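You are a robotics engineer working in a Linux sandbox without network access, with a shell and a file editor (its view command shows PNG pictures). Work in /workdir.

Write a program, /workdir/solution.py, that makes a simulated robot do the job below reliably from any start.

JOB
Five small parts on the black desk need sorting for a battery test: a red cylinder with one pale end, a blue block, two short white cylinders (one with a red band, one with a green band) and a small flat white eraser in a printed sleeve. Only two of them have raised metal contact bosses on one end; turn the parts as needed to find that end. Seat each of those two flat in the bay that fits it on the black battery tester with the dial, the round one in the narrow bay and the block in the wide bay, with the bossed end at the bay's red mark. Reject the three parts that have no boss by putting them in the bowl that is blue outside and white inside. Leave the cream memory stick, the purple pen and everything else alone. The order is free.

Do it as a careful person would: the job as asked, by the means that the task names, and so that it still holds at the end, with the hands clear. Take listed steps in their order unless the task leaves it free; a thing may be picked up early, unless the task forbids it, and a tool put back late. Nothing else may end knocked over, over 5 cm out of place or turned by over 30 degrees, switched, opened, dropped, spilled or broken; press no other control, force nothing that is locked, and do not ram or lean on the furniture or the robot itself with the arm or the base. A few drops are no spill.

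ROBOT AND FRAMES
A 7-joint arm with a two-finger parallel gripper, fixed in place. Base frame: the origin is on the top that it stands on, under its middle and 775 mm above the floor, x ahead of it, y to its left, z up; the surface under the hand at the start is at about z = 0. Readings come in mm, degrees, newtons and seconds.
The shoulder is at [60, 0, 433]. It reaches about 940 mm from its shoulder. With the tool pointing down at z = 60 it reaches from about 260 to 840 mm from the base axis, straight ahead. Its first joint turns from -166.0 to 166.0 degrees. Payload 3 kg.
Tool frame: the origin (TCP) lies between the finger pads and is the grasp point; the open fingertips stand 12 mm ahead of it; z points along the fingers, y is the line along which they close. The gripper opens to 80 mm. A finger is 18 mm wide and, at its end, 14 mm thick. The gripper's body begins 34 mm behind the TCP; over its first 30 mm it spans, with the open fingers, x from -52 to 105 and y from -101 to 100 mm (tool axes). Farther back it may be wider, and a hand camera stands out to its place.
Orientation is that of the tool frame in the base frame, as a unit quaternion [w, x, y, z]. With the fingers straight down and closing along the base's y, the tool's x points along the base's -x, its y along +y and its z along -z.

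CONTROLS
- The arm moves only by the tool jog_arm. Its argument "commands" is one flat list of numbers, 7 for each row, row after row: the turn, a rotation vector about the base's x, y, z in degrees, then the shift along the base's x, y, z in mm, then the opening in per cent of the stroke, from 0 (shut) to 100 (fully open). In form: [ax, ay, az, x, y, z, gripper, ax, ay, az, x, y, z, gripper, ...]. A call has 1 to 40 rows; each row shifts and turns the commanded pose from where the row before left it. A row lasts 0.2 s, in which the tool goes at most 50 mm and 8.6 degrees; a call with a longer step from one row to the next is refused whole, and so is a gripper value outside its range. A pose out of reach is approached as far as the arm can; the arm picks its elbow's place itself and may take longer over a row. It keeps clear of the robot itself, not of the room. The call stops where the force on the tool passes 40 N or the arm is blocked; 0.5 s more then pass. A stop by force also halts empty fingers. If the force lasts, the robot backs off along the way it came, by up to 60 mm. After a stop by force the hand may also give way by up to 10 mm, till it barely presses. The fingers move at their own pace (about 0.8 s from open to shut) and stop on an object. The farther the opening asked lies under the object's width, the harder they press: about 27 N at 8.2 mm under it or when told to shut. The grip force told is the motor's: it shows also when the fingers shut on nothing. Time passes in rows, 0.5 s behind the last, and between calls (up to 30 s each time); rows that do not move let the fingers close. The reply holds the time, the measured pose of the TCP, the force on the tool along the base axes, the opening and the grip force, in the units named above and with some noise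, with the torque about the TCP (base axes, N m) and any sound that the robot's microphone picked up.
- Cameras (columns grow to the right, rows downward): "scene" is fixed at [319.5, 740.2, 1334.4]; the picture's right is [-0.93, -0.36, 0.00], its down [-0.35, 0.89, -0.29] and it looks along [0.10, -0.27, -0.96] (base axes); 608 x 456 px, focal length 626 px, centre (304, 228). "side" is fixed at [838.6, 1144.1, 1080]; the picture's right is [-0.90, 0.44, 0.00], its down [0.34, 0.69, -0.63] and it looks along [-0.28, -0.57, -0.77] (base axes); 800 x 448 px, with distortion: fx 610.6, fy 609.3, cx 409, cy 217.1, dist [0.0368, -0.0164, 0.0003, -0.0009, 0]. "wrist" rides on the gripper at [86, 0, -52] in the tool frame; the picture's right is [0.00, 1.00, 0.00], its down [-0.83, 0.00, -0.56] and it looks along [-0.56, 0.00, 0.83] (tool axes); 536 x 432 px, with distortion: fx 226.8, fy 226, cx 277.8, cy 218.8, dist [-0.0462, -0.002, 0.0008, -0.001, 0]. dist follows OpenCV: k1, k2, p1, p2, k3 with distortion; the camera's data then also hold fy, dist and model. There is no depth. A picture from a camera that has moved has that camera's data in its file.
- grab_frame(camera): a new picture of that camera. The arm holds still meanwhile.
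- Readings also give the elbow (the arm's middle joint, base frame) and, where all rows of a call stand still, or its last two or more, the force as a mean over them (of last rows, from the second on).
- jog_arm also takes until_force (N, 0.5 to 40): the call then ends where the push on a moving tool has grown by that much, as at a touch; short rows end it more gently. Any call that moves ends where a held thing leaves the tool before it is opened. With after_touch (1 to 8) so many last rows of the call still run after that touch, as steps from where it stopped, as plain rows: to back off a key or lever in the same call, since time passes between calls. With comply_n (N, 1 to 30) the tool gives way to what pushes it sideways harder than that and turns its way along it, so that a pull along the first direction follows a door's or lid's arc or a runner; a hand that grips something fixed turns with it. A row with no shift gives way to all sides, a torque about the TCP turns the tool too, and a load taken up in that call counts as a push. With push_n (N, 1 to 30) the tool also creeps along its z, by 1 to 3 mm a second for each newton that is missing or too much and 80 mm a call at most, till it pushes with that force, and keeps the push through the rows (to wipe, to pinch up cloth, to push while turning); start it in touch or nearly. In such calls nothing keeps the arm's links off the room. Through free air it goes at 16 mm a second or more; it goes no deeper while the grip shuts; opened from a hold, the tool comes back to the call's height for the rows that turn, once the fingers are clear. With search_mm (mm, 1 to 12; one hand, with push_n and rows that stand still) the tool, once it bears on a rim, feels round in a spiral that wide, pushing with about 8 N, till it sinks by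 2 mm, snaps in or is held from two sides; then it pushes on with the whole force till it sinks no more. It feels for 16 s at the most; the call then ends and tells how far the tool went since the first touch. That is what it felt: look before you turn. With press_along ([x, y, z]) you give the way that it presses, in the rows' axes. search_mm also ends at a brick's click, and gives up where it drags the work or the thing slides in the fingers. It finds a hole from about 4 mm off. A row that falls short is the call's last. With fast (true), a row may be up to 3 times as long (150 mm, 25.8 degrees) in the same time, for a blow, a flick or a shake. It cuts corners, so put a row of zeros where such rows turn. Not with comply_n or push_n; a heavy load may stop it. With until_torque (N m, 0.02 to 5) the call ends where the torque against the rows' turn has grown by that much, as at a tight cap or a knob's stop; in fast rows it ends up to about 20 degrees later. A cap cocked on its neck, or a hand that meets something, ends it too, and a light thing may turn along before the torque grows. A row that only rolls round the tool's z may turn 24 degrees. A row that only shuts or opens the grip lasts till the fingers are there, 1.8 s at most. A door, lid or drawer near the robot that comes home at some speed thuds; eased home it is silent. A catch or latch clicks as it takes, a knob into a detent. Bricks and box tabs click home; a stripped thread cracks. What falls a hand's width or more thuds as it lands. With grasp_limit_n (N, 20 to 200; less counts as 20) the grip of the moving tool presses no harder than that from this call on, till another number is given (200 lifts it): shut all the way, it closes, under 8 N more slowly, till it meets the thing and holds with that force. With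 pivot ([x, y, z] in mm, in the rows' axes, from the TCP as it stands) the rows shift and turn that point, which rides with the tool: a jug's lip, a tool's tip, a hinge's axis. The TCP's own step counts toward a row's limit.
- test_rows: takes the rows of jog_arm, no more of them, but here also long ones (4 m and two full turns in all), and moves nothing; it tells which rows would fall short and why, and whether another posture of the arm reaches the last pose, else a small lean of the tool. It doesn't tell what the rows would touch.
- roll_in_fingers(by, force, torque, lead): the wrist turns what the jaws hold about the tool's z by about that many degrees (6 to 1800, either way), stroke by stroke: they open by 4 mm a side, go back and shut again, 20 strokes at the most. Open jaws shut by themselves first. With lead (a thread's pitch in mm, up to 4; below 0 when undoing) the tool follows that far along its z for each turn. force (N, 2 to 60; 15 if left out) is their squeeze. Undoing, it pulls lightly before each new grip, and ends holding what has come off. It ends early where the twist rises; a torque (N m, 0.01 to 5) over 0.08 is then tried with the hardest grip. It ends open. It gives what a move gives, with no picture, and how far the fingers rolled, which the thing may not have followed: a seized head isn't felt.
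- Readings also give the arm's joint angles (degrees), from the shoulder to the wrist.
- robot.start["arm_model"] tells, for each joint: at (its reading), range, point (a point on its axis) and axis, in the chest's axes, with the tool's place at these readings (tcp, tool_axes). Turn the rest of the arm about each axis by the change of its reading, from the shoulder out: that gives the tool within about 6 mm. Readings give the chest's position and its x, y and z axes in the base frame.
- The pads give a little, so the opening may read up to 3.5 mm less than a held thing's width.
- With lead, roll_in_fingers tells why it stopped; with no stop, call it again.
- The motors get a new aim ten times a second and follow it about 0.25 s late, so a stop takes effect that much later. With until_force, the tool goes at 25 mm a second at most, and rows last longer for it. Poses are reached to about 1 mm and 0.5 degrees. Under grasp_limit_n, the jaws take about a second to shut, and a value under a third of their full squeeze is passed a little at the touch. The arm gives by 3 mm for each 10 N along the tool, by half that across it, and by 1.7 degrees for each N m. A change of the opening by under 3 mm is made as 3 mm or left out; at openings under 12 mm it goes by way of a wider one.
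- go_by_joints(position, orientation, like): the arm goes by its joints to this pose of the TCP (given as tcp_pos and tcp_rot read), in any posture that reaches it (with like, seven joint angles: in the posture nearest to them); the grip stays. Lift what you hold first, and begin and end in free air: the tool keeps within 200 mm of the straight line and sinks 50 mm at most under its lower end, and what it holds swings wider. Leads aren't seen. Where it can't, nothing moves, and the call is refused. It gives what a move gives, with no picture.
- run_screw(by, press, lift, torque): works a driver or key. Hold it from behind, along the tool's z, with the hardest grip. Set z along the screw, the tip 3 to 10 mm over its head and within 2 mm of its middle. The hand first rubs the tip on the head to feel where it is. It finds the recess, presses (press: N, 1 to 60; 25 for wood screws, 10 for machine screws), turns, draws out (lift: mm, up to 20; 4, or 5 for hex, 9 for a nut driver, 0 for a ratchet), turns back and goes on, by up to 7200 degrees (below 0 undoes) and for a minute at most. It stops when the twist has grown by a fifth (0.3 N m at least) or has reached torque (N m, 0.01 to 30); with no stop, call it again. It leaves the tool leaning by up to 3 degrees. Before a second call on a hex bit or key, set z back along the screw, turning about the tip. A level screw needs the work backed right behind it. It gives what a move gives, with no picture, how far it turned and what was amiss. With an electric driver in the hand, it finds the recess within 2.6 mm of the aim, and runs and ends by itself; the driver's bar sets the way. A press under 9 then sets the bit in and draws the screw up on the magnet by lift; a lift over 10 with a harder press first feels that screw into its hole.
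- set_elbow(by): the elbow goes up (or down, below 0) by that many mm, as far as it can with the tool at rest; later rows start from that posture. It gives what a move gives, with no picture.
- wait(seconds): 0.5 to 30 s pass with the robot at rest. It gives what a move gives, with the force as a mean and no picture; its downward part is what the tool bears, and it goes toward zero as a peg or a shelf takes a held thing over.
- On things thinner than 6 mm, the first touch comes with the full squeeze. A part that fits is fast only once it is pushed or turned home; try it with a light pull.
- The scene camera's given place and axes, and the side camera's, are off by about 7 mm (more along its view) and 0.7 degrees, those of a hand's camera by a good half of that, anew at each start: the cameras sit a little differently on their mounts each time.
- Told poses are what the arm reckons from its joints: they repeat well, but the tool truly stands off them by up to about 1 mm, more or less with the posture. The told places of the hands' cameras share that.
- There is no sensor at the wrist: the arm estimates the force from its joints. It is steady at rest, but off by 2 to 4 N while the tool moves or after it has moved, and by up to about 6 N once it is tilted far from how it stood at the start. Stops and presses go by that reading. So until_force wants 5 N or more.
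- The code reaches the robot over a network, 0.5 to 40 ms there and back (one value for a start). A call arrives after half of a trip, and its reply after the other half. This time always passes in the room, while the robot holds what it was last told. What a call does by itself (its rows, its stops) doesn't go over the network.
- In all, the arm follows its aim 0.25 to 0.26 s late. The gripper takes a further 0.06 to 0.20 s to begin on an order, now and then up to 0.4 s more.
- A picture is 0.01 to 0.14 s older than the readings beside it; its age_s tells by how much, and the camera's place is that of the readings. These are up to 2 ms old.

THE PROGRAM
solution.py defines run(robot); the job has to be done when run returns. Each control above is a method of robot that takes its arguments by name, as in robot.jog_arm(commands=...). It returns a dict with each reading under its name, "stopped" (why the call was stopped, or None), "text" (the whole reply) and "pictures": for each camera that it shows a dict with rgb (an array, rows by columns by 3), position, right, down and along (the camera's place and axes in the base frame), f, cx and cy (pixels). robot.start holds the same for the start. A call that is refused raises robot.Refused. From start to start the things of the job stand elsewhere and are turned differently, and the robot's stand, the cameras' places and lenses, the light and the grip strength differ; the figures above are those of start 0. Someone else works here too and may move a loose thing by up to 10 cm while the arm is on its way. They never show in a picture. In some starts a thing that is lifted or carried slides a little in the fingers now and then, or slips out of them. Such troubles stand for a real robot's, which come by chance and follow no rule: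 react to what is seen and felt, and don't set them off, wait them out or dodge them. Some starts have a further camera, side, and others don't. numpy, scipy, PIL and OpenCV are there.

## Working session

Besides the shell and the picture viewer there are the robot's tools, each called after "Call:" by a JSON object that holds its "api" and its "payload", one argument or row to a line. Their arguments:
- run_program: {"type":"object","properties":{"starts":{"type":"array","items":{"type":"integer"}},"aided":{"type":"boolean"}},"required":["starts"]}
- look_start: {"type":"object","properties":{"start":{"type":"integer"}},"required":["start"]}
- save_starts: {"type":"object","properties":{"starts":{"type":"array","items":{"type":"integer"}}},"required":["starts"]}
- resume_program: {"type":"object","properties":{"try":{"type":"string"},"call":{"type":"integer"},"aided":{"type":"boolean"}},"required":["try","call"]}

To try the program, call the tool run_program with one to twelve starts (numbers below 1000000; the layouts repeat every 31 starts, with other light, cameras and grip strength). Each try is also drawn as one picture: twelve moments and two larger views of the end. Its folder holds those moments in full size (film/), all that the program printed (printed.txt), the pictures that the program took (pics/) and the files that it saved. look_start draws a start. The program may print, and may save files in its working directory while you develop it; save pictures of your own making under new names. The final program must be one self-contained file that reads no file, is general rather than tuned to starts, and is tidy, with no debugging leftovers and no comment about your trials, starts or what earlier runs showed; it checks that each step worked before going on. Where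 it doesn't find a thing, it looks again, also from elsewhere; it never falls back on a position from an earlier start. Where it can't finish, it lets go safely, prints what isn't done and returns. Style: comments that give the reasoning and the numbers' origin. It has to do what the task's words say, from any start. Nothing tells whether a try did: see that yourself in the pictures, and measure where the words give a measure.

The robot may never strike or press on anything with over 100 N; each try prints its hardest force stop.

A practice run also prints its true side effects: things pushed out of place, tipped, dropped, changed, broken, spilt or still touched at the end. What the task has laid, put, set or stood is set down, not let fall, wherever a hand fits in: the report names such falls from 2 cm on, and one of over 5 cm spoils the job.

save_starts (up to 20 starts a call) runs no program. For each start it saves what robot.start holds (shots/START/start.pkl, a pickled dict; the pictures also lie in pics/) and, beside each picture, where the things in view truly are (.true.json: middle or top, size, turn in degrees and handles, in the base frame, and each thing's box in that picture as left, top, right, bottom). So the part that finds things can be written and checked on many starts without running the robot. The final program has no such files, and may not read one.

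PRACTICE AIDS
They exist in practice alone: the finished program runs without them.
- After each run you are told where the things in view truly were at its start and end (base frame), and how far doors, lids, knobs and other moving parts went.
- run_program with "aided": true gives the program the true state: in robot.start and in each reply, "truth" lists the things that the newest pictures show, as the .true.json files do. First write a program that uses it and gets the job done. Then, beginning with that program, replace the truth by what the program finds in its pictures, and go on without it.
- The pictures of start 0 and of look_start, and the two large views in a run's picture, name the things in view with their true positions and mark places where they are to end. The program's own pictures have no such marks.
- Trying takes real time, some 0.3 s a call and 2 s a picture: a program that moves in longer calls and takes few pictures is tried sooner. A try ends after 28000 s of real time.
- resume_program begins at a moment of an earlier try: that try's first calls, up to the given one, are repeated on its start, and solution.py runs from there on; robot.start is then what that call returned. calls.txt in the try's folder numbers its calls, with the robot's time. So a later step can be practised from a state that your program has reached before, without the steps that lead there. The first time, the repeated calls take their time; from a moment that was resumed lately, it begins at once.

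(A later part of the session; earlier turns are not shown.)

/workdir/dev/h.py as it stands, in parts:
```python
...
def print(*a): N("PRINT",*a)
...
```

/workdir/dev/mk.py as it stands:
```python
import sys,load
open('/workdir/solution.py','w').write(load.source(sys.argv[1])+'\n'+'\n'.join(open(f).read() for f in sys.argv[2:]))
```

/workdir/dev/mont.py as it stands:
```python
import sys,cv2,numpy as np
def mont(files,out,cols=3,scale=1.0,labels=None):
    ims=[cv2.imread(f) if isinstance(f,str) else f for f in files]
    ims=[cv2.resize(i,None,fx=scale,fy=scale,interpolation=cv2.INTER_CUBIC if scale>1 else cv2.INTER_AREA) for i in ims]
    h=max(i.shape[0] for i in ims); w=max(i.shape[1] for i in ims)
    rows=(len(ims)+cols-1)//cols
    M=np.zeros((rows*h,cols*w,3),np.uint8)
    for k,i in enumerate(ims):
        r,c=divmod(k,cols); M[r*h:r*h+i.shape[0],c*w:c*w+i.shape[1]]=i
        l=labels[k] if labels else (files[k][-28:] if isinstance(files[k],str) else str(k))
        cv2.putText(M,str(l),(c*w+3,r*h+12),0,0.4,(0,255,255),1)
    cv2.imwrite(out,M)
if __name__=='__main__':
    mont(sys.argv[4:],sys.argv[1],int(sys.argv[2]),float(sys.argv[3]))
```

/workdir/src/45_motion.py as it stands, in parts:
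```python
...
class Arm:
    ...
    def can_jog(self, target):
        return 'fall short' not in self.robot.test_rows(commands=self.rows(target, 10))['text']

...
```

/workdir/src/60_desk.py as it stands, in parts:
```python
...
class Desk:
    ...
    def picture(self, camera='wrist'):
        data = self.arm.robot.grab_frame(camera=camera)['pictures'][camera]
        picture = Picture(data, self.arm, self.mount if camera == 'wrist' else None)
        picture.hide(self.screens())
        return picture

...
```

Call:
{"api": "run_program", "payload": {
  "starts": [205,206,208,209,210,211,213,215,216,260,276,274]
}}

```text
start 205: the program ran to its end; ended at 374 s after 153 calls; force stops 0; side effects: none; picture: runs/041_start205/film.png
truly, at the start (base frame, mm): aa cell middle [314.0, 353.0, 7.0], turned 25.0 degrees; tester cell bay top [222.0, 231.0, 37.0], turned -135.0 degrees; nine volt battery middle [354.0, 251.0, 9.0], turned 65.0 degrees; tester nine volt bay top [171.0, 180.0, 37.0], turned -135.0 degrees; cartridge fuse middle [383.0, 325.0, 5.0], turned -135.0 degrees; cereal bowl middle [417.0, 445.0, 34.0], turned -135.0 degrees; cartridge fuse middle [230.0, 340.0, 5.0], turned -115.0 degrees; eraser middle [487.0, 8.0, 4.0], turned -63.0 degrees; pen middle [441.0, 248.0, 5.0], turned -129.0 degrees; sticky note middle [484.0, 117.0, 70.0], turned -135.0 degrees; sticky note middle [552.0, 185.0, 62.0], turned -135.0 degrees; white charging cord middle [521.0, 246.0, 2.0]; battery tester middle [212.0, 184.0, 23.0], turned -135.0 degrees; sticky note middle [428.0, 62.0, 69.0], turned -135.0 degrees; battery tester button middle [215.0, 113.0, 38.0], slid to -0.0 (shut 0.0, open 3.0); sticky note middle [672.0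, 306.0, 62.0], turned -135.0 degrees
truly, at the end (base frame, mm): aa cell middle [224.0, 231.0, 46.0], turned -134.0 degrees; tester cell bay top [222.0, 231.0, 37.0], turned -135.0 degrees; nine volt battery middle [172.0, 181.0, 48.0], turned -134.0 degrees; tester nine volt bay top [171.0, 180.0, 37.0], turned -135.0 degrees; cartridge fuse middle [413.0, 448.0, 13.0], turned 138.0 degrees; cereal bowl middle [417.0, 445.0, 34.0], turned -135.0 degrees; cartridge fuse middle [435.0, 435.0, 13.0], turned -13.0 degrees; eraser middle [418.0, 440.0, 18.0], turned 99.0 degrees; pen middle [441.0, 248.0, 5.0], turned -129.0 degrees; headphones middle [624.0, 497.0, 44.0], turned 177.0 degrees; white charging cord middle [521.0, 246.0, 2.0]; middle desk drawer middle [463.0, 408.0, -89.0], slid to 0.0 (shut 0.0, open 312.0); sticky note middle [552.0, 185.0, 62.0], turned -135.0 degrees; battery tester middle [212.0, 184.0, 23.0], turned -135.0 degrees; sticky note middle [672.0, 306.0, 62.0], turned -135.0 degrees; sticky note middle [484.0, 117.0, 70.0], turned -135.0 degrees
truly, parts that move: battery tester button slides from 0 (shut) to 3 (open) mm: -0 at the start, -0 to -0 on the way, -0 at the end; computer power button slides from 0 (shut) to 3 (open) mm: -0 at the start, -0 to -0 on the way, -0 at the end; battery tester needle turns from 0 (shut) to 76 (open) degrees: -0 at the start, -0 to -0 on the way, -0 at the end; camera record button slides from 0 (shut) to 3 (open) mm: -0 at the start, -0 to -0 on the way, -0 at the end; middle desk drawer slides from 0 (shut) to 312 (open) mm: 0 at the start, 0 to 0 on the way, 0 at the end; piano a sharp one key slides from 0 (shut) to 9 (open) mm: -0 at the start, -0 to -0 on the way, -0 at the end; piano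 a one key slides from 0 (shut) to 9 (open) mm: -0 at the start, -0 to -0 on the way, -0 at the end; piano c sharp two key slides from 0 (shut) to 9 (open) mm: -0 at the start, -0 to -0 on the way, -0 at the end

start 206: the program ran to its end; ended at 377 s after 156 calls; force stops 0; side effects: none; picture: runs/041_start206/film.png
truly, at the start (base frame, mm): aa cell middle [314.0, 353.0, 7.0], turned 25.0 degrees; tester cell bay top [222.0, 231.0, 37.0], turned -135.0 degrees; nine volt battery middle [354.0, 252.0, 9.0], turned 65.0 degrees; tester nine volt bay top [171.0, 180.0, 37.0], turned -135.0 degrees; cartridge fuse middle [382.0, 325.0, 5.0], turned -135.0 degrees; cereal bowl middle [417.0, 446.0, 34.0], turned -135.0 degrees; cartridge fuse middle [230.0, 340.0, 5.0], turned -115.0 degrees; eraser middle [520.0, 45.0, 4.0], turned -99.0 degrees; computer power button middle [390.0, 6.0, 239.0], slid to -0.0 (shut 0.0, open 3.0); battery tester middle [212.0, 184.0, 23.0], turned -135.0 degrees; pen middle [441.0, 248.0, 5.0], turned -129.0 degrees; battery tester button middle [215.0, 113.0, 38.0], slid to -0.0 (shut 0.0, open 3.0); sticky note middle [484.0, 118.0, 70.0], turned -135.0 degrees; sticky note middle [552.0, 185.0, 62.0], turned -135.0 degrees; sticky note middle [428.0, 62.0, 69.0], turned -135.0 degrees; white charging cord middle [521.0, 247.0, 2.0]
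truly, at the end (base frame, mm): aa cell middle [225.0, 231.0, 46.0], turned -135.0 degrees; tester cell bay top [222.0, 231.0, 37.0], turned -135.0 degrees; nine volt battery middle [171.0, 181.0, 48.0], turned -135.0 degrees; tester nine volt bay top [171.0, 180.0, 37.0], turned -135.0 degrees; cartridge fuse middle [413.0, 454.0, 13.0], turned -76.0 degrees; cereal bowl middle [417.0, 446.0, 34.0], turned -135.0 degrees; cartridge fuse middle [432.0, 430.0, 13.0], turned -30.0 degrees; eraser middle [411.0, 440.0, 17.0], turned 69.0 degrees; headphones middle [624.0, 497.0, 44.0], turned 177.0 degrees; pen middle [441.0, 248.0, 5.0], turned -129.0 degrees; middle desk drawer middle [463.0, 409.0, -89.0], slid to 0.0 (shut 0.0, open 312.0); white charging cord middle [521.0, 247.0, 2.0]; sticky note middle [672.0, 306.0, 62.0], turned -135.0 degrees; sticky note middle [552.0, 185.0, 62.0], turned -135.0 degrees; battery tester middle [212.0, 184.0, 23.0], turned -135.0 degrees; sticky note middle [745.0, 378.0, 62.0], turned -135.0 degrees
truly, parts that move: computer power button slides from 0 (shut) to 3 (open) mm: -0 at the start, -0 to -0 on the way, -0 at the end; battery tester button slides from 0 (shut) to 3 (open) mm: -0 at the start, -0 to -0 on the way, -0 at the end; camera record button slides from 0 (shut) to 3 (open) mm: -0 at the start, -0 to -0 on the way, -0 at the end; battery tester needle turns from 0 (shut) to 76 (open) degrees: -0 at the start, -0 to -0 on the way, -0 at the end; middle desk drawer slides from 0 (shut) to 312 (open) mm: 0 at the start, 0 to 0 on the way, 0 at the end; piano a sharp one key slides from 0 (shut) to 9 (open) mm: -0 at the start, -0 to -0 on the way, -0 at the end; right desk drawer slides from 0 (shut) to 312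 (open) mm: 0 at the start, 0 to 0 on the way, 0 at the end

start 208: the program ran to its end; ended at 347 s after 145 calls; force stops 0; side effects: none; picture: runs/041_start208/film.png
truly, at the start (base frame, mm): aa cell middle [353.0, -314.0, 7.0], turned -65.0 degrees; tester cell bay top [231.0, -222.0, 37.0], turned 135.0 degrees; nine volt battery middle [251.0, -354.0, 9.0], turned -25.0 degrees; tester nine volt bay top [180.0, -171.0, 37.0], turned 135.0 degrees; cartridge fuse middle [325.0, -383.0, 5.0], turned 135.0 degrees; cereal bowl middle [445.0, -417.0, 34.0], turned 135.0 degrees; cartridge fuse middle [340.0, -230.0, 5.0], turned 155.0 degrees; eraser middle [334.0, -479.0, 4.0], turned 25.0 degrees
truly, at the end (base frame, mm): aa cell middle [231.0, -223.0, 46.0], turned 134.0 degrees; tester cell bay top [231.0, -222.0, 37.0], turned 135.0 degrees; nine volt battery middle [181.0, -172.0, 48.0], turned 135.0 degrees; tester nine volt bay top [180.0, -171.0, 37.0], turned 135.0 degrees; cartridge fuse middle [448.0, -421.0, 13.0], turned -158.0 degrees; cereal bowl middle [445.0, -417.0, 34.0], turned 135.0 degrees; cartridge fuse middle [427.0, -407.0, 13.0], turned -35.0 degrees; eraser middle [439.0, -421.0, 18.0], turned 89.0 degrees; headphones middle [497.0, -624.0, 44.0], turned 87.0 degrees; pen middle [248.0, -441.0, 5.0], turned 141.0 degrees; middle desk drawer middle [408.0, -463.0, -89.0], slid to 0.0 (shut 0.0, open 312.0); white charging cord middle [246.0, -522.0, 2.0]; sticky note middle [306.0, -672.0, 62.0], turned 135.0 degrees; sticky note middle [185.0, -552.0, 62.0], turned 135.0 degrees; sticky note middle [117.0, -484.0, 70.0], turned 135.0 degrees; sticky note middle [378.0, -745.0, 62.0], turned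 135.0 degrees
truly, parts that move: computer power button slides from 0 (shut) to 3 (open) mm: -0 at the start, -0 to -0 on the way, -0 at the end; battery tester button slides from 0 (shut) to 3 (open) mm: -0 at the start, -0 to -0 on the way, -0 at the end; camera record button slides from 0 (shut) to 3 (open) mm: -0 at the start, -0 to -0 on the way, -0 at the end; right desk drawer slides from 0 (shut) to 312 (open) mm: 0 at the start, 0 to 0 on the way, 0 at the end; battery tester needle turns from 0 (shut) to 76 (open) degrees: -0 at the start, -0 to -0 on the way, -0 at the end; middle desk drawer slides from 0 (shut) to 312 (open) mm: 0 at the start, 0 to 0 on the way, 0 at the end

start 209: the program ran to its end; ended at 363 s after 148 calls; force stops 0; side effects: none; picture: runs/041_start209/film.png
truly, at the start (base frame, mm): aa cell middle [353.0, -314.0, 7.0], turned -65.0 degrees; tester cell bay top [231.0, -222.0, 37.0], turned 135.0 degrees; nine volt battery middle [251.0, -354.0, 9.0], turned -25.0 degrees; tester nine volt bay top [180.0, -171.0, 37.0], turned 135.0 degrees; cartridge fuse middle [325.0, -383.0, 5.0], turned 135.0 degrees; cereal bowl middle [445.0, -417.0, 34.0], turned 135.0 degrees; cartridge fuse middle [340.0, -230.0, 5.0], turned 155.0 degrees; eraser middle [72.0, -386.0, 4.0], turned 25.0 degrees
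truly, at the end (base frame, mm): aa cell middle [230.0, -223.0, 46.0], turned 136.0 degrees; tester cell bay top [231.0, -222.0, 37.0], turned 135.0 degrees; nine volt battery middle [182.0, -171.0, 48.0], turned 135.0 degrees; tester nine volt bay top [180.0, -171.0, 37.0], turned 135.0 degrees; cartridge fuse middle [426.0, -422.0, 13.0], turned 177.0 degrees; cereal bowl middle [445.0, -417.0, 34.0], turned 135.0 degrees; cartridge fuse middle [465.0, -430.0, 13.0], turned 152.0 degrees; eraser middle [457.0, -410.0, 12.0], turned 27.0 degrees; headphones middle [497.0, -624.0, 44.0], turned 87.0 degrees; pen middle [248.0, -441.0, 5.0], turned 141.0 degrees; middle desk drawer middle [408.0, -463.0, -89.0], slid to 0.0 (shut 0.0, open 312.0); white charging cord middle [246.0, -521.0, 2.0]; sticky note middle [306.0, -672.0, 62.0], turned 135.0 degrees; sticky note middle [185.0, -552.0, 62.0], turned 135.0 degrees; sticky note middle [378.0, -745.0, 62.0], turned 135.0 degrees; sticky note middle [117.0, -484.0, 70.0], turned 135.0 degrees
truly, parts that move: computer power button slides from 0 (shut) to 3 (open) mm: -0 at the start, -0 to -0 on the way, -0 at the end; battery tester button slides from 0 (shut) to 3 (open) mm: -0 at the start, -0 to -0 on the way, -0 at the end; camera record button slides from 0 (shut) to 3 (open) mm: -0 at the start, -0 to -0 on the way, -0 at the end; right desk drawer slides from 0 (shut) to 312 (open) mm: 0 at the start, 0 to 0 on the way, 0 at the end; battery tester needle turns from 0 (shut) to 76 (open) degrees: -0 at the start, -0 to -0 on the way, -0 at the end; middle desk drawer slides from 0 (shut) to 312 (open) mm: 0 at the start, 0 to 0 on the way, 0 at the end; piano a sharp one key slides from 0 (shut) to 9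 (open) mm: -0 at the start, -0 to -0 on the way, -0 at the end; piano a one key slides from 0 (shut) to 9 (open) mm: -0 at the start, -0 to -0 on the way, -0 at the end
Trouble with the cylinder with the red band: it is not where it was.

start 210: the program ran to its end; ended at 351 s after 140 calls; force stops 0; side effects: none; picture: runs/041_start210/film.png
truly, at the start (base frame, mm): aa cell middle [314.0, 353.0, 7.0], turned 25.0 degrees; tester cell bay top [222.0, 231.0, 37.0], turned -135.0 degrees; nine volt battery middle [354.0, 251.0, 9.0], turned 65.0 degrees; tester nine volt bay top [171.0, 180.0, 37.0], turned -135.0 degrees; cartridge fuse middle [383.0, 325.0, 5.0], turned -135.0 degrees; cereal bowl middle [417.0, 445.0, 34.0], turned -135.0 degrees; cartridge fuse middle [230.0, 340.0, 5.0], turned -115.0 degrees; eraser middle [262.0, 272.0, 4.0], turned 144.0 degrees; battery tester middle [212.0, 184.0, 23.0], turned -135.0 degrees; pen middle [441.0, 248.0, 5.0], turned -129.0 degrees; battery tester button middle [215.0, 113.0, 38.0], slid to -0.0 (shut 0.0, open 3.0); middle desk drawer middle [463.0, 408.0, -89.0], slid to 0.0 (shut 0.0, open 312.0); white charging cord middle [521.0, 246.0, 2.0]; sticky note middle [552.0, 185.0, 62.0], turned -135.0 degrees
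truly, at the end (base frame, mm): aa cell middle [222.0, 227.0, 46.0], turned -133.0 degrees; tester cell bay top [222.0, 231.0, 37.0], turned -135.0 degrees; nine volt battery middle [172.0, 180.0, 48.0], turned -135.0 degrees; tester nine volt bay top [171.0, 180.0, 37.0], turned -135.0 degrees; cartridge fuse middle [401.0, 427.0, 13.0], turned 49.0 degrees; cereal bowl middle [417.0, 445.0, 34.0], turned -135.0 degrees; cartridge fuse middle [404.0, 435.0, 19.0], turned 131.0 degrees; eraser middle [424.0, 463.0, 12.0], turned 159.0 degrees; pen middle [441.0, 248.0, 5.0], turned -129.0 degrees; headphones middle [624.0, 497.0, 44.0], turned 177.0 degrees; battery tester middle [212.0, 184.0, 23.0], turned -135.0 degrees; middle desk drawer middle [463.0, 408.0, -89.0], slid to 0.0 (shut 0.0, open 312.0); white charging cord middle [521.0, 246.0, 2.0]
truly, parts that move: battery tester button slides from 0 (shut) to 3 (open) mm: -0 at the start, -0 to -0 on the way, -0 at the end; middle desk drawer slides from 0 (shut) to 312 (open) mm: 0 at the start, 0 to 0 on the way, 0 at the end; battery tester needle turns from 0 (shut) to 76 (open) degrees: -0 at the start, -0 to -0 on the way, -0 at the end; camera record button slides from 0 (shut) to 3 (open) mm: -0 at the start, -0 to -0 on the way, -0 at the end; right desk drawer slides from 0 (shut) to 312 (open) mm: 0 at the start, 0 to 0 on the way, 0 at the end

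start 211: the program ran to its end; ended at 346 s after 144 calls; force stops 0; side effects: none; picture: runs/041_start211/film.png
truly, at the start (base frame, mm): aa cell middle [353.0, -314.0, 7.0], turned -65.0 degrees; tester cell bay top [231.0, -222.0, 37.0], turned 135.0 degrees; nine volt battery middle [251.0, -354.0, 9.0], turned -25.0 degrees; tester nine volt bay top [180.0, -171.0, 37.0], turned 135.0 degrees; cartridge fuse middle [325.0, -383.0, 5.0], turned 135.0 degrees; cereal bowl middle [445.0, -417.0, 34.0], turned 135.0 degrees; cartridge fuse middle [340.0, -230.0, 5.0], turned 155.0 degrees; eraser middle [93.0, -368.0, 4.0], turned -10.0 degrees
truly, at the end (base frame, mm): aa cell middle [230.0, -223.0, 46.0], turned 134.0 degrees; tester cell bay top [231.0, -222.0, 37.0], turned 135.0 degrees; nine volt battery middle [180.0, -173.0, 48.0], turned 135.0 degrees; tester nine volt bay top [180.0, -171.0, 37.0], turned 135.0 degrees; cartridge fuse middle [424.0, -404.0, 13.0], turned -32.0 degrees; cereal bowl middle [445.0, -417.0, 34.0], turned 135.0 degrees; cartridge fuse middle [461.0, -435.0, 13.0], turned 127.0 degrees; eraser middle [453.0, -419.0, 12.0], turned 39.0 degrees; pen middle [248.0, -441.0, 5.0], turned 141.0 degrees; headphones middle [497.0, -624.0, 44.0], turned 87.0 degrees; middle desk drawer middle [408.0, -463.0, -89.0], slid to 0.0 (shut 0.0, open 312.0); white charging cord middle [246.0, -521.0, 2.0]; sticky note middle [185.0, -552.0, 62.0], turned 135.0 degrees; battery tester middle [184.0, -212.0, 23.0], turned 135.0 degrees; sticky note middle [306.0, -672.0, 62.0], turned 135.0 degrees; sticky note middle [117.0, -484.0, 70.0], turned 135.0 degrees
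truly, parts that move: computer power button slides from 0 (shut) to 3 (open) mm: -0 at the start, -0 to -0 on the way, -0 at the end; battery tester button slides from 0 (shut) to 3 (open) mm: -0 at the start, -0 to -0 on the way, -0 at the end; camera record button slides from 0 (shut) to 3 (open) mm: -0 at the start, -0 to -0 on the way, -0 at the end; right desk drawer slides from 0 (shut) to 312 (open) mm: 0 at the start, 0 to 0 on the way, 0 at the end; battery tester needle turns from 0 (shut) to 76 (open) degrees: -0 at the start, -0 to -0 on the way, -0 at the end; middle desk drawer slides from 0 (shut) to 312 (open) mm: 0 at the start, 0 to 0 on the way, 0 at the end

start 213: the program ran to its end; ended at 343 s after 137 calls; force stops 0; side effects: none; picture: runs/041_start213/film.png
truly, at the start (base frame, mm): aa cell middle [353.0, -314.0, 7.0], turned -65.0 degrees; tester cell bay top [231.0, -222.0, 37.0], turned 135.0 degrees; nine volt battery middle [251.0, -354.0, 9.0], turned -25.0 degrees; tester nine volt bay top [180.0, -171.0, 37.0], turned 135.0 degrees; cartridge fuse middle [325.0, -383.0, 5.0], turned 135.0 degrees; cereal bowl middle [445.0, -417.0, 34.0], turned 135.0 degrees; cartridge fuse middle [340.0, -230.0, 5.0], turned 155.0 degrees; eraser middle [146.0, -371.0, 4.0], turned 59.0 degrees
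truly, at the end (base frame, mm): aa cell middle [230.0, -221.0, 46.0], turned 135.0 degrees; tester cell bay top [231.0, -222.0, 37.0], turned 135.0 degrees; nine volt battery middle [181.0, -171.0, 48.0], turned 135.0 degrees; tester nine volt bay top [180.0, -171.0, 37.0], turned 135.0 degrees; cartridge fuse middle [457.0, -421.0, 13.0], turned -18.0 degrees; cereal bowl middle [445.0, -417.0, 34.0], turned 135.0 degrees; cartridge fuse middle [431.0, -410.0, 13.0], turned 157.0 degrees; eraser middle [445.0, -413.0, 21.0], turned 111.0 degrees; headphones middle [497.0, -624.0, 44.0], turned 87.0 degrees; pen middle [248.0, -441.0, 5.0], turned 141.0 degrees; middle desk drawer middle [408.0, -463.0, -89.0], slid to 0.0 (shut 0.0, open 312.0); white charging cord middle [246.0, -521.0, 2.0]; sticky note middle [185.0, -552.0, 62.0], turned 135.0 degrees; sticky note middle [306.0, -672.0, 62.0], turned 135.0 degrees; battery tester middle [184.0, -212.0, 23.0], turned 135.0 degrees; sticky note middle [117.0, -484.0, 70.0], turned 135.0 degrees
truly, parts that move: computer power button slides from 0 (shut) to 3 (open) mm: -0 at the start, -0 to -0 on the way, -0 at the end; battery tester button slides from 0 (shut) to 3 (open) mm: -0 at the start, -0 to -0 on the way, -0 at the end; camera record button slides from 0 (shut) to 3 (open) mm: -0 at the start, -0 to -0 on the way, -0 at the end; right desk drawer slides from 0 (shut) to 312 (open) mm: 0 at the start, 0 to 0 on the way, 0 at the end; battery tester needle turns from 0 (shut) to 76 (open) degrees: -0 at the start, -0 to -0 on the way, -0 at the end; middle desk drawer slides from 0 (shut) to 312 (open) mm: 0 at the start, 0 to 0 on the way, 0 at the end

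start 215: the program ran to its end; ended at 338 s after 141 calls; force stops 0; side effects: none; picture: runs/041_start215/film.png
truly, at the start (base frame, mm): aa cell middle [472.0, 27.0, 7.0], turned -20.0 degrees; tester cell bay top [320.0, 6.0, 37.0], turned 180.0 degrees; nine volt battery middle [428.0, -73.0, 9.0], turned 20.0 degrees; tester nine volt bay top [248.0, 6.0, 37.0], turned 180.0 degrees; cartridge fuse middle [500.0, -41.0, 5.0], turned 180.0 degrees; cereal bowl middle [610.0, 20.0, 34.0], turned 180.0 degrees; cartridge fuse middle [404.0, 78.0, 5.0], turned -160.0 degrees; eraser middle [336.0, -217.0, 4.0], turned -65.0 degrees; computer power button middle [280.0, -271.0, 239.0], slid to -0.0 (shut 0.0, open 3.0); sticky note middle [346.0, -260.0, 69.0], turned 180.0 degrees; sticky note middle [425.0, -260.0, 70.0], turned 180.0 degrees; battery tester button middle [232.0, -72.0, 38.0], slid to -0.0 (shut 0.0, open 3.0); sticky note middle [521.0, -260.0, 62.0], turned 180.0 degrees; battery tester middle [280.0, -20.0, 23.0], turned 180.0 degrees; camera record button middle [147.0, -190.0, 45.0], slid to -0.0 (shut 0.0, open 3.0); right speaker middle [58.0, -344.0, 193.0], turned 160.0 degrees
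truly, at the end (base frame, mm): aa cell middle [320.0, 4.0, 46.0], turned 180.0 degrees; tester cell bay top [320.0, 6.0, 37.0], turned 180.0 degrees; nine volt battery middle [248.0, 4.0, 48.0], turned 180.0 degrees; tester nine volt bay top [248.0, 6.0, 37.0], turned 180.0 degrees; cartridge fuse middle [607.0, 21.0, 13.0], turned 46.0 degrees; cereal bowl middle [610.0, 20.0, 34.0], turned 180.0 degrees; cartridge fuse middle [596.0, 11.0, 18.0], turned 142.0 degrees; eraser middle [610.0, 3.0, 18.0], turned -131.0 degrees; pen middle [487.0, -137.0, 5.0], turned -174.0 degrees; headphones middle [793.0, -91.0, 44.0], turned 132.0 degrees; middle desk drawer middle [616.0, -39.0, -89.0], slid to 0.0 (shut 0.0, open 312.0); white charging cord middle [543.0, -194.0, 2.0]; sticky note middle [521.0, -260.0, 62.0], turned 180.0 degrees; battery tester middle [280.0, -20.0, 23.0], turned 180.0 degrees; sticky note middle [691.0, -260.0, 62.0], turned 180.0 degrees; sticky note middle [425.0, -260.0, 70.0], turned 180.0 degrees
truly, parts that move: computer power button slides from 0 (shut) to 3 (open) mm: -0 at the start, -0 to -0 on the way, -0 at the end; battery tester button slides from 0 (shut) to 3 (open) mm: -0 at the start, -0 to -0 on the way, -0 at the end; camera record button slides from 0 (shut) to 3 (open) mm: -0 at the start, -0 to -0 on the way, -0 at the end; battery tester needle turns from 0 (shut) to 76 (open) degrees: -0 at the start, -0 to -0 on the way, -0 at the end; middle desk drawer slides from 0 (shut) to 312 (open) mm: 0 at the start, 0 to 0 on the way, 0 at the end; piano a sharp one key slides from 0 (shut) to 9 (open) mm: -0 at the start, -0 to -0 on the way, -0 at the end; right desk drawer slides from 0 (shut) to 312 (open) mm: 0 at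 the start, 0 to 0 on the way, 0 at the end

start 216: the program ran to its end; ended at 479 s after 165 calls; force stops 0; side effects: none; picture: runs/041_start216/film.png
truly, at the start (base frame, mm): aa cell middle [314.0, 353.0, 7.0], turned 25.0 degrees; tester cell bay top [222.0, 231.0, 37.0], turned -135.0 degrees; nine volt battery middle [354.0, 252.0, 9.0], turned 65.0 degrees; tester nine volt bay top [171.0, 180.0, 37.0], turned -135.0 degrees; cartridge fuse middle [382.0, 325.0, 5.0], turned -135.0 degrees; cereal bowl middle [417.0, 446.0, 34.0], turned -135.0 degrees; cartridge fuse middle [230.0, 340.0, 5.0], turned -115.0 degrees; eraser middle [590.0, 67.0, 4.0], turned 102.0 degrees; pen middle [441.0, 248.0, 5.0], turned -129.0 degrees; battery tester middle [212.0, 184.0, 23.0], turned -135.0 degrees; white charging cord middle [521.0, 247.0, 2.0]; headphones middle [624.0, 497.0, 44.0], turned 177.0 degrees; sticky note middle [552.0, 185.0, 62.0], turned -135.0 degrees
truly, at the end (base frame, mm): aa cell middle [224.0, 229.0, 46.0], turned -135.0 degrees; tester cell bay top [222.0, 231.0, 37.0], turned -135.0 degrees; nine volt battery middle [172.0, 181.0, 48.0], turned -135.0 degrees; tester nine volt bay top [171.0, 180.0, 37.0], turned -135.0 degrees; cartridge fuse middle [395.0, 438.0, 13.0], turned 14.0 degrees; cereal bowl middle [417.0, 446.0, 34.0], turned -135.0 degrees; cartridge fuse middle [406.0, 432.0, 13.0], turned -166.0 degrees; eraser middle [412.0, 457.0, 12.0], turned -46.0 degrees; headphones middle [624.0, 497.0, 44.0], turned 177.0 degrees; pen middle [441.0, 248.0, 5.0], turned -129.0 degrees; middle desk drawer middle [463.0, 409.0, -89.0], slid to 0.0 (shut 0.0, open 312.0); white charging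 cord middle [521.0, 247.0, 2.0]; sticky note middle [672.0, 306.0, 62.0], turned -135.0 degrees; sticky note middle [552.0, 185.0, 62.0], turned -135.0 degrees
truly, parts that move: battery tester button slides from 0 (shut) to 3 (open) mm: -0 at the start, -0 to -0 on the way, -0 at the end; middle desk drawer slides from 0 (shut) to 312 (open) mm: 0 at the start, 0 to 0 on the way, 0 at the end; computer power button slides from 0 (shut) to 3 (open) mm: -0 at the start, -0 to -0 on the way, -0 at the end; camera record button slides from 0 (shut) to 3 (open) mm: -0 at the start, -0 to -0 on the way, -0 at the end; battery tester needle turns from 0 (shut) to 76 (open) degrees: -0 at the start, -0 to -0 on the way, -0 at the end; piano a sharp one key slides from 0 (shut) to 9 (open) mm: -0 at the start, -0 to -0 on the way, -0 at the end; piano a one key slides from 0 (shut) to 9 (open) mm: -0 at the start, -0 to -0 on the way, -0 at the end; piano c sharp two key slides from 0 (shut) to 9 (open) mm: -0 at the start, -0 to -0 on the way, -0 at the end

start 260: the program ran to its end; ended at 464 s after 168 calls; force stops 0; side effects: none; picture: runs/041_start260/film.png
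truly, at the start (base frame, mm): aa cell middle [314.0, 353.0, 7.0], turned 25.0 degrees; tester cell bay top [222.0, 231.0, 37.0], turned -135.0 degrees; nine volt battery middle [354.0, 252.0, 9.0], turned 65.0 degrees; tester nine volt bay top [171.0, 180.0, 37.0], turned -135.0 degrees; cartridge fuse middle [382.0, 325.0, 5.0], turned -135.0 degrees; cereal bowl middle [417.0, 446.0, 34.0], turned -135.0 degrees; cartridge fuse middle [230.0, 340.0, 5.0], turned -115.0 degrees; eraser middle [426.0, -6.0, 4.0], turned 4.0 degrees; computer power button middle [390.0, 6.0, 239.0], slid to -0.0 (shut 0.0, open 3.0); sticky note middle [484.0, 118.0, 70.0], turned -135.0 degrees; sticky note middle [428.0, 62.0, 69.0], turned -135.0 degrees; sticky note middle [552.0, 185.0, 62.0], turned -135.0 degrees; pen middle [441.0, 248.0, 5.0], turned -129.0 degrees; battery tester button middle [215.0, 113.0, 38.0], slid to -0.0 (shut 0.0, open 3.0); battery tester middle [212.0, 184.0, 23.0], turned -135.0 degrees; white charging cord middle [521.0, 247.0, 2.0]
truly, at the end (base frame, mm): aa cell middle [221.0, 228.0, 46.0], turned -134.0 degrees; tester cell bay top [222.0, 231.0, 37.0], turned -135.0 degrees; nine volt battery middle [170.0, 180.0, 48.0], turned -135.0 degrees; tester nine volt bay top [171.0, 180.0, 37.0], turned -135.0 degrees; cartridge fuse middle [404.0, 465.0, 13.0], turned -59.0 degrees; cereal bowl middle [417.0, 446.0, 34.0], turned -135.0 degrees; cartridge fuse middle [423.0, 434.0, 13.0], turned -139.0 degrees; eraser middle [432.0, 456.0, 14.0], turned 172.0 degrees; pen middle [441.0, 248.0, 5.0], turned -129.0 degrees; battery tester middle [212.0, 184.0, 23.0], turned -135.0 degrees; headphones middle [624.0, 497.0, 44.0], turned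 177.0 degrees; middle desk drawer middle [463.0, 409.0, -89.0], slid to 0.0 (shut 0.0, open 312.0); white charging cord middle [521.0, 247.0, 2.0]
truly, parts that move: computer power button slides from 0 (shut) to 3 (open) mm: -0 at the start, -0 to -0 on the way, -0 at the end; battery tester button slides from 0 (shut) to 3 (open) mm: -0 at the start, -0 to -0 on the way, -0 at the end; camera record button slides from 0 (shut) to 3 (open) mm: -0 at the start, -0 to -0 on the way, -0 at the end; battery tester needle turns from 0 (shut) to 76 (open) degrees: -0 at the start, -0 to -0 on the way, -0 at the end; middle desk drawer slides from 0 (shut) to 312 (open) mm: 0 at the start, 0 to 0 on the way, 0 at the end; interface line input button slides from 0 (shut) to 3 (open) mm: -0 at the start, -0 to -0 on the way, -0 at the end; right desk drawer slides from 0 (shut) to 312 (open) mm: 0 at the start, 0 to 0 on the way, 0 at the end
Trouble with the eraser: it slipped out of the fingers.
Trouble with the eraser: it is not where it was.

start 276: the program ran to its end; ended at 543 s after 189 calls; force stops 0; side effects: none; picture: runs/041_start276/film.png
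truly, at the start (base frame, mm): aa cell middle [314.0, 353.0, 7.0], turned 25.0 degrees; tester cell bay top [222.0, 231.0, 37.0], turned -135.0 degrees; nine volt battery middle [354.0, 252.0, 9.0], turned 65.0 degrees; tester nine volt bay top [171.0, 180.0, 37.0], turned -135.0 degrees; cartridge fuse middle [382.0, 325.0, 5.0], turned -135.0 degrees; cereal bowl middle [417.0, 446.0, 34.0], turned -135.0 degrees; cartridge fuse middle [230.0, 340.0, 5.0], turned -115.0 degrees; eraser middle [425.0, -2.0, 4.0], turned -104.0 degrees; computer power button middle [390.0, 6.0, 239.0], slid to -0.0 (shut 0.0, open 3.0); pen middle [441.0, 248.0, 5.0], turned -129.0 degrees; sticky note middle [484.0, 118.0, 70.0], turned -135.0 degrees; battery tester middle [212.0, 184.0, 23.0], turned -135.0 degrees; sticky note middle [552.0, 185.0, 62.0], turned -135.0 degrees; sticky note middle [428.0, 62.0, 69.0], turned -135.0 degrees; battery tester button middle [215.0, 113.0, 38.0], slid to -0.0 (shut 0.0, open 3.0); white charging cord middle [521.0, 247.0, 2.0]
truly, at the end (base frame, mm): aa cell middle [221.0, 230.0, 46.0], turned -134.0 degrees; tester cell bay top [222.0, 231.0, 37.0], turned -135.0 degrees; nine volt battery middle [172.0, 180.0, 48.0], turned -134.0 degrees; tester nine volt bay top [171.0, 180.0, 37.0], turned -135.0 degrees; cartridge fuse middle [405.0, 452.0, 13.0], turned 138.0 degrees; cereal bowl middle [417.0, 446.0, 34.0], turned -135.0 degrees; cartridge fuse middle [441.0, 446.0, 13.0], turned -178.0 degrees; eraser middle [413.0, 438.0, 12.0], turned -135.0 degrees; headphones middle [624.0, 497.0, 44.0], turned 177.0 degrees; pen middle [441.0, 248.0, 5.0], turned -129.0 degrees; middle desk drawer middle [463.0, 409.0, -89.0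], slid to 0.0 (shut 0.0, open 312.0); white charging cord middle [520.0, 247.0, 2.0]; sticky note middle [672.0, 306.0, 62.0], turned -135.0 degrees; sticky note middle [552.0, 185.0, 62.0], turned -135.0 degrees; battery tester middle [212.0, 184.0, 23.0], turned -135.0 degrees; sticky note middle [745.0, 378.0, 62.0], turned -135.0 degrees
truly, parts that move: computer power button slides from 0 (shut) to 3 (open) mm: -0 at the start, -0 to -0 on the way, -0 at the end; battery tester button slides from 0 (shut) to 3 (open) mm: -0 at the start, -0 to -0 on the way, -0 at the end; camera record button slides from 0 (shut) to 3 (open) mm: -0 at the start, -0 to -0 on the way, -0 at the end; battery tester needle turns from 0 (shut) to 76 (open) degrees: -0 at the start, -0 to -0 on the way, -0 at the end; middle desk drawer slides from 0 (shut) to 312 (open) mm: 0 at the start, 0 to 0 on the way, 0 at the end; piano a sharp one key slides from 0 (shut) to 9 (open) mm: -0 at the start, -0 to -0 on the way, -0 at the end; piano a one key slides from 0 (shut) to 9 (open) mm: -0 at the start, -0 to -0 on the way, -0 at the end; piano c sharp two key slides from 0 (shut) to 9 (open) mm: -0 at the start, -0 to -0 on the way, -0 at the end
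Trouble with the eraser: it is not where it was.

start 274: the program ran to its end; ended at 405 s after 162 calls; force stops 0; side effects: none; picture: runs/041_start274/film.png
truly, at the start (base frame, mm): aa cell middle [314.0, 353.0, 7.0], turned 25.0 degrees; tester cell bay top [222.0, 231.0, 37.0], turned -135.0 degrees; nine volt battery middle [354.0, 251.0, 9.0], turned 65.0 degrees; tester nine volt bay top [171.0, 180.0, 37.0], turned -135.0 degrees; cartridge fuse middle [383.0, 325.0, 5.0], turned -135.0 degrees; cereal bowl middle [417.0, 445.0, 34.0], turned -135.0 degrees; cartridge fuse middle [230.0, 340.0, 5.0], turned -115.0 degrees; eraser middle [598.0, 40.0, 4.0], turned 98.0 degrees; pen middle [441.0, 248.0, 5.0], turned -129.0 degrees; battery tester middle [212.0, 184.0, 23.0], turned -135.0 degrees; headphones middle [624.0, 497.0, 44.0], turned 177.0 degrees
truly, at the end (base frame, mm): aa cell middle [223.0, 228.0, 46.0], turned -133.0 degrees; tester cell bay top [222.0, 231.0, 37.0], turned -135.0 degrees; nine volt battery middle [172.0, 181.0, 48.0], turned -135.0 degrees; tester nine volt bay top [171.0, 180.0, 37.0], turned -135.0 degrees; cartridge fuse middle [394.0, 436.0, 13.0], turned 23.0 degrees; cereal bowl middle [417.0, 445.0, 34.0], turned -135.0 degrees; cartridge fuse middle [421.0, 440.0, 13.0], turned -145.0 degrees; eraser middle [429.0, 451.0, 17.0], turned -149.0 degrees; pen middle [441.0, 248.0, 5.0], turned -129.0 degrees; battery tester middle [212.0, 184.0, 23.0], turned -135.0 degrees; middle desk drawer middle [463.0, 408.0, -89.0], slid to 0.0 (shut 0.0, open 312.0); white charging cord middle [521.0, 246.0, 2.0]; headphones middle [624.0, 497.0, 44.0], turned 177.0 degrees; sticky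 note middle [552.0, 185.0, 62.0], turned -135.0 degrees; battery tester button middle [215.0, 113.0, 38.0], slid to -0.0 (shut 0.0, open 3.0); sticky note middle [484.0, 117.0, 70.0], turned -135.0 degrees
truly, parts that move: middle desk drawer slides from 0 (shut) to 312 (open) mm: 0 at the start, 0 to 0 on the way, 0 at the end; battery tester button slides from 0 (shut) to 3 (open) mm: -0 at the start, -0 to -0 on the way, -0 at the end; computer power button slides from 0 (shut) to 3 (open) mm: -0 at the start, -0 to -0 on the way, -0 at the end; battery tester needle turns from 0 (shut) to 76 (open) degrees: -0 at the start, -0 to -0 on the way, -0 at the end; camera record button slides from 0 (shut) to 3 (open) mm: -0 at the start, -0 to -0 on the way, -0 at the end; interface line input button slides from 0 (shut) to 3 (open) mm: -0 at the start, -0 to -0 on the way, -0 at the end; interface piano input button slides from 0 (shut) to 3 (open) mm: -0 at the start, -0 to -0 on the way, -0 at the end; interface mute button slides from 0 (shut) to 3 (open) mm: -0 at the start, -0 to -0 on the way, -0 at the end
```

```bash
cd /workdir; for s in 260 209; do ls runs/041_start$s/pics | grep png | sed 's/_wrist.png//; s/.png//' | tr '\n' ' '; echo; awk '{printf "%s:%s ",$1,$4}' runs/041_start$s/calls.txt | sed 's/go_by_joints/go/g; s/jog_arm/jog/g; s/grab_frame/PIC/g; s/test_rows/t/g' | cut -c1-900; echo; done
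```

```text
000_scene 000_side 000 005 006_scene 007_side 010 012 015 018 020 024 029 040 047 050 054 065 072 081 090 106_scene 108 114 117 121 131 137 139 144 152 161 163 165 169 179 187 189 191 193 197 
1:jog 2:go 3:go 4:PIC 5:PIC 6:PIC 7:go 8:PIC 9:go 10:PIC 11:go 12:PIC 13:go 14:PIC 15:go 16:PIC 17:go 18:PIC 19:go 20:go 21:jog 22:PIC 23:t 24:jog 25:jog 26:jog 27:jog 28:go 29:go 30:go 31:PIC 32:t 33:jog 34:jog 35:jog 36:jog 37:PIC 38:go 39:PIC 40:jog 41:go 42:PIC 43:t 44:jog 45:jog 46:jog 47:jog 48:go 49:go 50:go 51:PIC 52:t 53:jog 54:jog 55:jog 56:jog 57:PIC 58:go 59:go 60:go 61:go 62:go 63:go 64:PIC 65:go 66:go 67:go 68:go 69:go 70:go 71:jog 72:PIC 73:t 74:jog 75:jog 76:jog 77:jog 78:go 79:go 80:go 81:go 82:go 83:go 84:go 85:go 86:PIC 87:go 88:PIC 89:go 90:go 91:go 92:jog 93:PIC 94:go 95:PIC 96:jog 97:go 98:PIC 99:t 100:jog 101:jog 102:jog 103:jog 104:go 105:go 106:go 107:PIC 108:t 109:jog 110:jog 111:jog 112:jog 113:PIC 114:go 115:PIC 116:go 117:go 118:jog 119:PIC 120:t 121:jog 122:jog 123:jog 124:jog 125:go 126:go 127:PIC 128:t 129:jog 130:jog 131:jog 132:jog 133:jog 134:go 135:PIC

000_scene 000_side 000 005 006_scene 007_side 009 012 014 018 021 024 031 035 040 050 057 060 064 073 079 083 088 099 105 108 113 127 136 138 140 144 154 162 164 166 169 172 
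1:jog 2:go 3:go 4:PIC 5:PIC 6:PIC 7:go 8:PIC 9:go 10:PIC 11:go 12:PIC 13:go 14:go 15:PIC 16:go 17:PIC 18:go 19:PIC 20:jog 21:go 22:go 23:go 24:PIC 25:go 26:go 27:PIC 28:go 29:go 30:jog 31:PIC 32:t 33:jog 34:jog 35:jog 36:jog 37:go 38:go 39:PIC 40:t 41:jog 42:jog 43:jog 44:jog 45:PIC 46:go 47:go 48:PIC 49:go 50:jog 51:PIC 52:t 53:jog 54:jog 55:jog 56:jog 57:go 58:go 59:PIC 60:t 61:jog 62:jog 63:jog 64:jog 65:PIC 66:go 67:go 68:PIC 69:go 70:go 71:jog 72:PIC 73:t 74:jog 75:jog 76:jog 77:jog 78:go 79:go 80:go 81:go 82:PIC 83:t 84:jog 85:jog 86:jog 87:jog 88:PIC 89:go 90:PIC 91:go 92:go 93:jog 94:PIC 95:t 96:jog 97:jog 98:jog 99:jog 100:go 101:go 102:go 103:go 104:go 105:PIC 106:t 107:jog 108:jog 109:jog 110:jog 111:jog 112:go 113:PIC 114:go 115:PIC 116:go 117:PIC 118:go 119:jog 120:PIC 121:t 122:jog 123:jog 124:jog 125:jog 126:go 127:go 128:go 129:PIC 130:t 131:jog 132:jog 133:jog 134:jog 13
```

```bash
cd /workdir; python3 - <<'EOF'
import sys; sys.path.insert(0,'dev')
from mont import mont
a='runs/041_start209/pics/%03d_wrist.png'; b='runs/041_start260/pics/%03d_wrist.png'
mont([a%24,a%31,a%35,b%90,b%108,b%114],'/tmp/a.png',3,0.85)
EOF
cat > solution.py <<'EOF'
import numpy as np
from scipy.spatial.transform import Rotation as R
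def run(robot):
    s=robot.start
    r=robot.grab_frame(camera='wrist')
    M=R.from_quat(np.roll(s['tcp_rot'],-1)).as_matrix()
    print(s['tcp_pos'],M[:,2].round(2),M[:,1].round(2),s['width'],s['grip_force'])
    for t in r['truth']:
        if t['name']=='eraser': print(t,((np.array(t['centre'])-s['tcp_pos'])@M).round(1))
EOF
```

```text
(no output)
```

View /tmp/a.png

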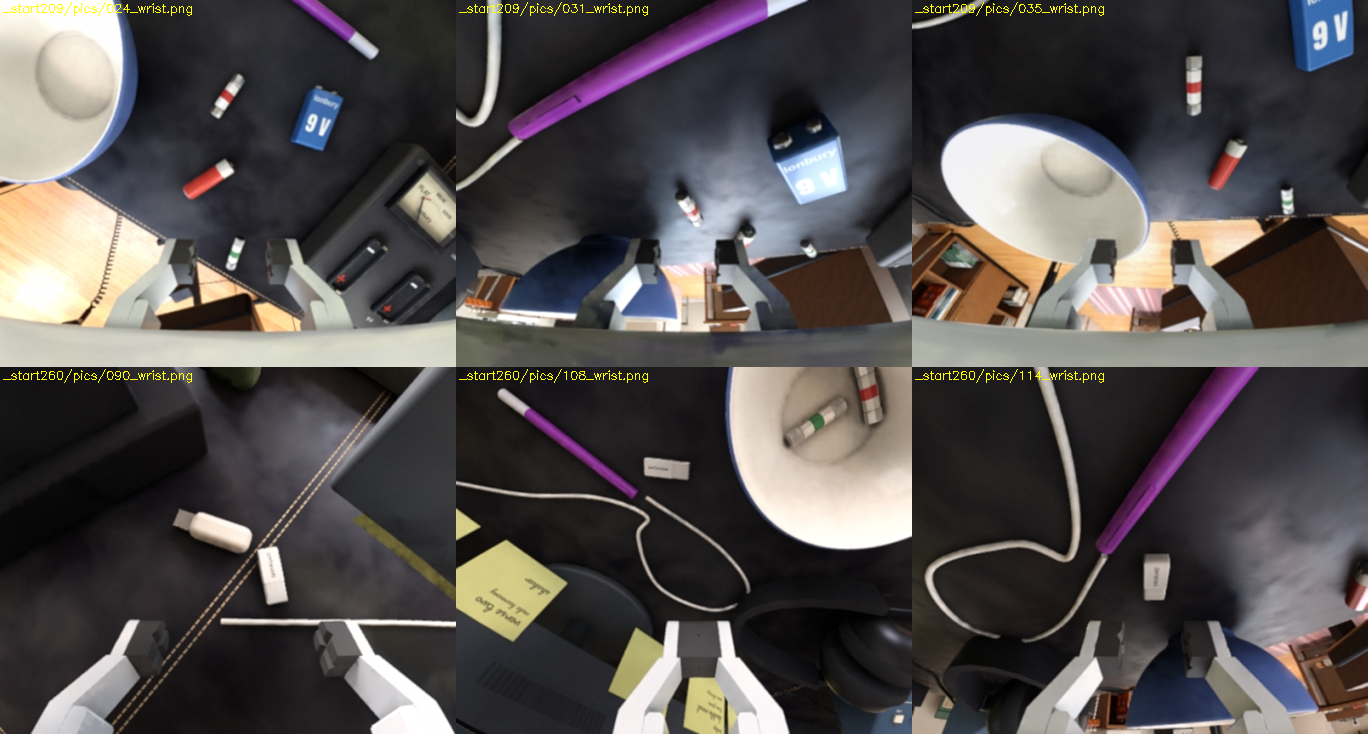

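Call:
{"api": "resume_program", "payload": {
  "try": "041_start260",
  "call": 84,
  "aided": true
}}

```text
start 260: the program ran to its end; ended at 246 s after 1 calls; force stops 0; side effects: eraser is still touched; picture: runs/042_start260/film.png
truly, at the start (base frame, mm): aa cell middle [314.0, 353.0, 7.0], turned 25.0 degrees; tester cell bay top [222.0, 231.0, 37.0], turned -135.0 degrees; nine volt battery middle [354.0, 252.0, 9.0], turned 65.0 degrees; tester nine volt bay top [171.0, 180.0, 37.0], turned -135.0 degrees; cartridge fuse middle [382.0, 325.0, 5.0], turned -135.0 degrees; cereal bowl middle [417.0, 446.0, 34.0], turned -135.0 degrees; cartridge fuse middle [230.0, 340.0, 5.0], turned -115.0 degrees; eraser middle [426.0, -6.0, 4.0], turned 4.0 degrees; computer power button middle [390.0, 6.0, 239.0], slid to -0.0 (shut 0.0, open 3.0); sticky note middle [484.0, 118.0, 70.0], turned -135.0 degrees; sticky note middle [428.0, 62.0, 69.0], turned -135.0 degrees; sticky note middle [552.0, 185.0, 62.0], turned -135.0 degrees; pen middle [441.0, 248.0, 5.0], turned -129.0 degrees; battery tester button middle [215.0, 113.0, 38.0], slid to -0.0 (shut 0.0, open 3.0); battery tester middle [212.0, 184.0, 23.0], turned -135.0 degrees; white charging cord middle [521.0, 247.0, 2.0]
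truly, at the end (base frame, mm): aa cell middle [314.0, 353.0, 7.0], turned 25.0 degrees; tester cell bay top [222.0, 231.0, 37.0], turned -135.0 degrees; nine volt battery middle [354.0, 252.0, 9.0], turned 65.0 degrees; tester nine volt bay top [171.0, 180.0, 37.0], turned -135.0 degrees; cartridge fuse middle [404.0, 465.0, 13.0], turned -60.0 degrees; cereal bowl middle [417.0, 446.0, 34.0], turned -135.0 degrees; cartridge fuse middle [424.0, 435.0, 13.0], turned -141.0 degrees; eraser middle [482.0, 323.0, 353.0], turned 13.0 degrees; sticky note middle [552.0, 185.0, 62.0], turned -135.0 degrees; computer power button middle [390.0, 6.0, 239.0], slid to -0.0 (shut 0.0, open 3.0); sticky note middle [672.0, 306.0, 62.0], turned -135.0 degrees; sticky note middle [484.0, 118.0, 70.0], turned -135.0 degrees; pen middle [441.0, 248.0, 5.0], turned -129.0 degrees; white charging cord middle [521.0, 247.0, 2.0]; sticky note middle [428.0, 62.0, 69.0], turned -135.0 degrees; sticky note middle [745.0, 378.0, 62.0], turned -135.0 degrees
truly, parts that move: computer power button slides from 0 (shut) to 3 (open) mm: -0 at the start, -0 to -0 on the way, -0 at the end; battery tester button slides from 0 (shut) to 3 (open) mm: -0 at the start, -0 to -0 on the way, -0 at the end; camera record button slides from 0 (shut) to 3 (open) mm: -0 at the start, -0 to -0 on the way, -0 at the end; right desk drawer slides from 0 (shut) to 312 (open) mm: 0 at the start, 0 to 0 on the way, 0 at the end; middle desk drawer slides from 0 (shut) to 312 (open) mm: 0 at the start, 0 to 0 on the way, 0 at the end; interface line input button slides from 0 (shut) to 3 (open) mm: -0 at the start, -0 to -0 on the way, -0 at the end
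[484.1, 326.4, 369.8] [-0.47 -0.3  -0.83] [-0.14  0.95 -0.27] 12.0 30.7
{'name': 'eraser', 'centre': [482.0, 323.0, 353.0], 'size': [37.0, 13.0, 7.0], 'yaw': 13.0, 'tilt': 22, 'foot_top_z': [343.0, 363.0]} [-6.4  1.5 16. ]
```

```bash
cd /workdir/dev; python3 mk.py 99; cmp ../solution.py clean_040.py && echo restored
```

```text
restored
```

```bash
cd /workdir; cat > dev/probe.py <<'EOF'
import numpy as np
from scipy.spatial.transform import Rotation as R
def run(robot):
    s=robot.start
    r=robot.grab_frame(camera='wrist')
    M=R.from_quat(np.roll(s['tcp_rot'],-1)).as_matrix()
    print(s['tcp_pos'],M[:,2].round(2),M[:,1].round(2),s['width'],s['grip_force'])
    for t in r['truth']:
        if t['name']=='eraser': print(t,((np.array(t['centre'])-s['tcp_pos'])@M).round(1))
EOF
cp dev/probe.py solution.py
```

```text
(no output)
```

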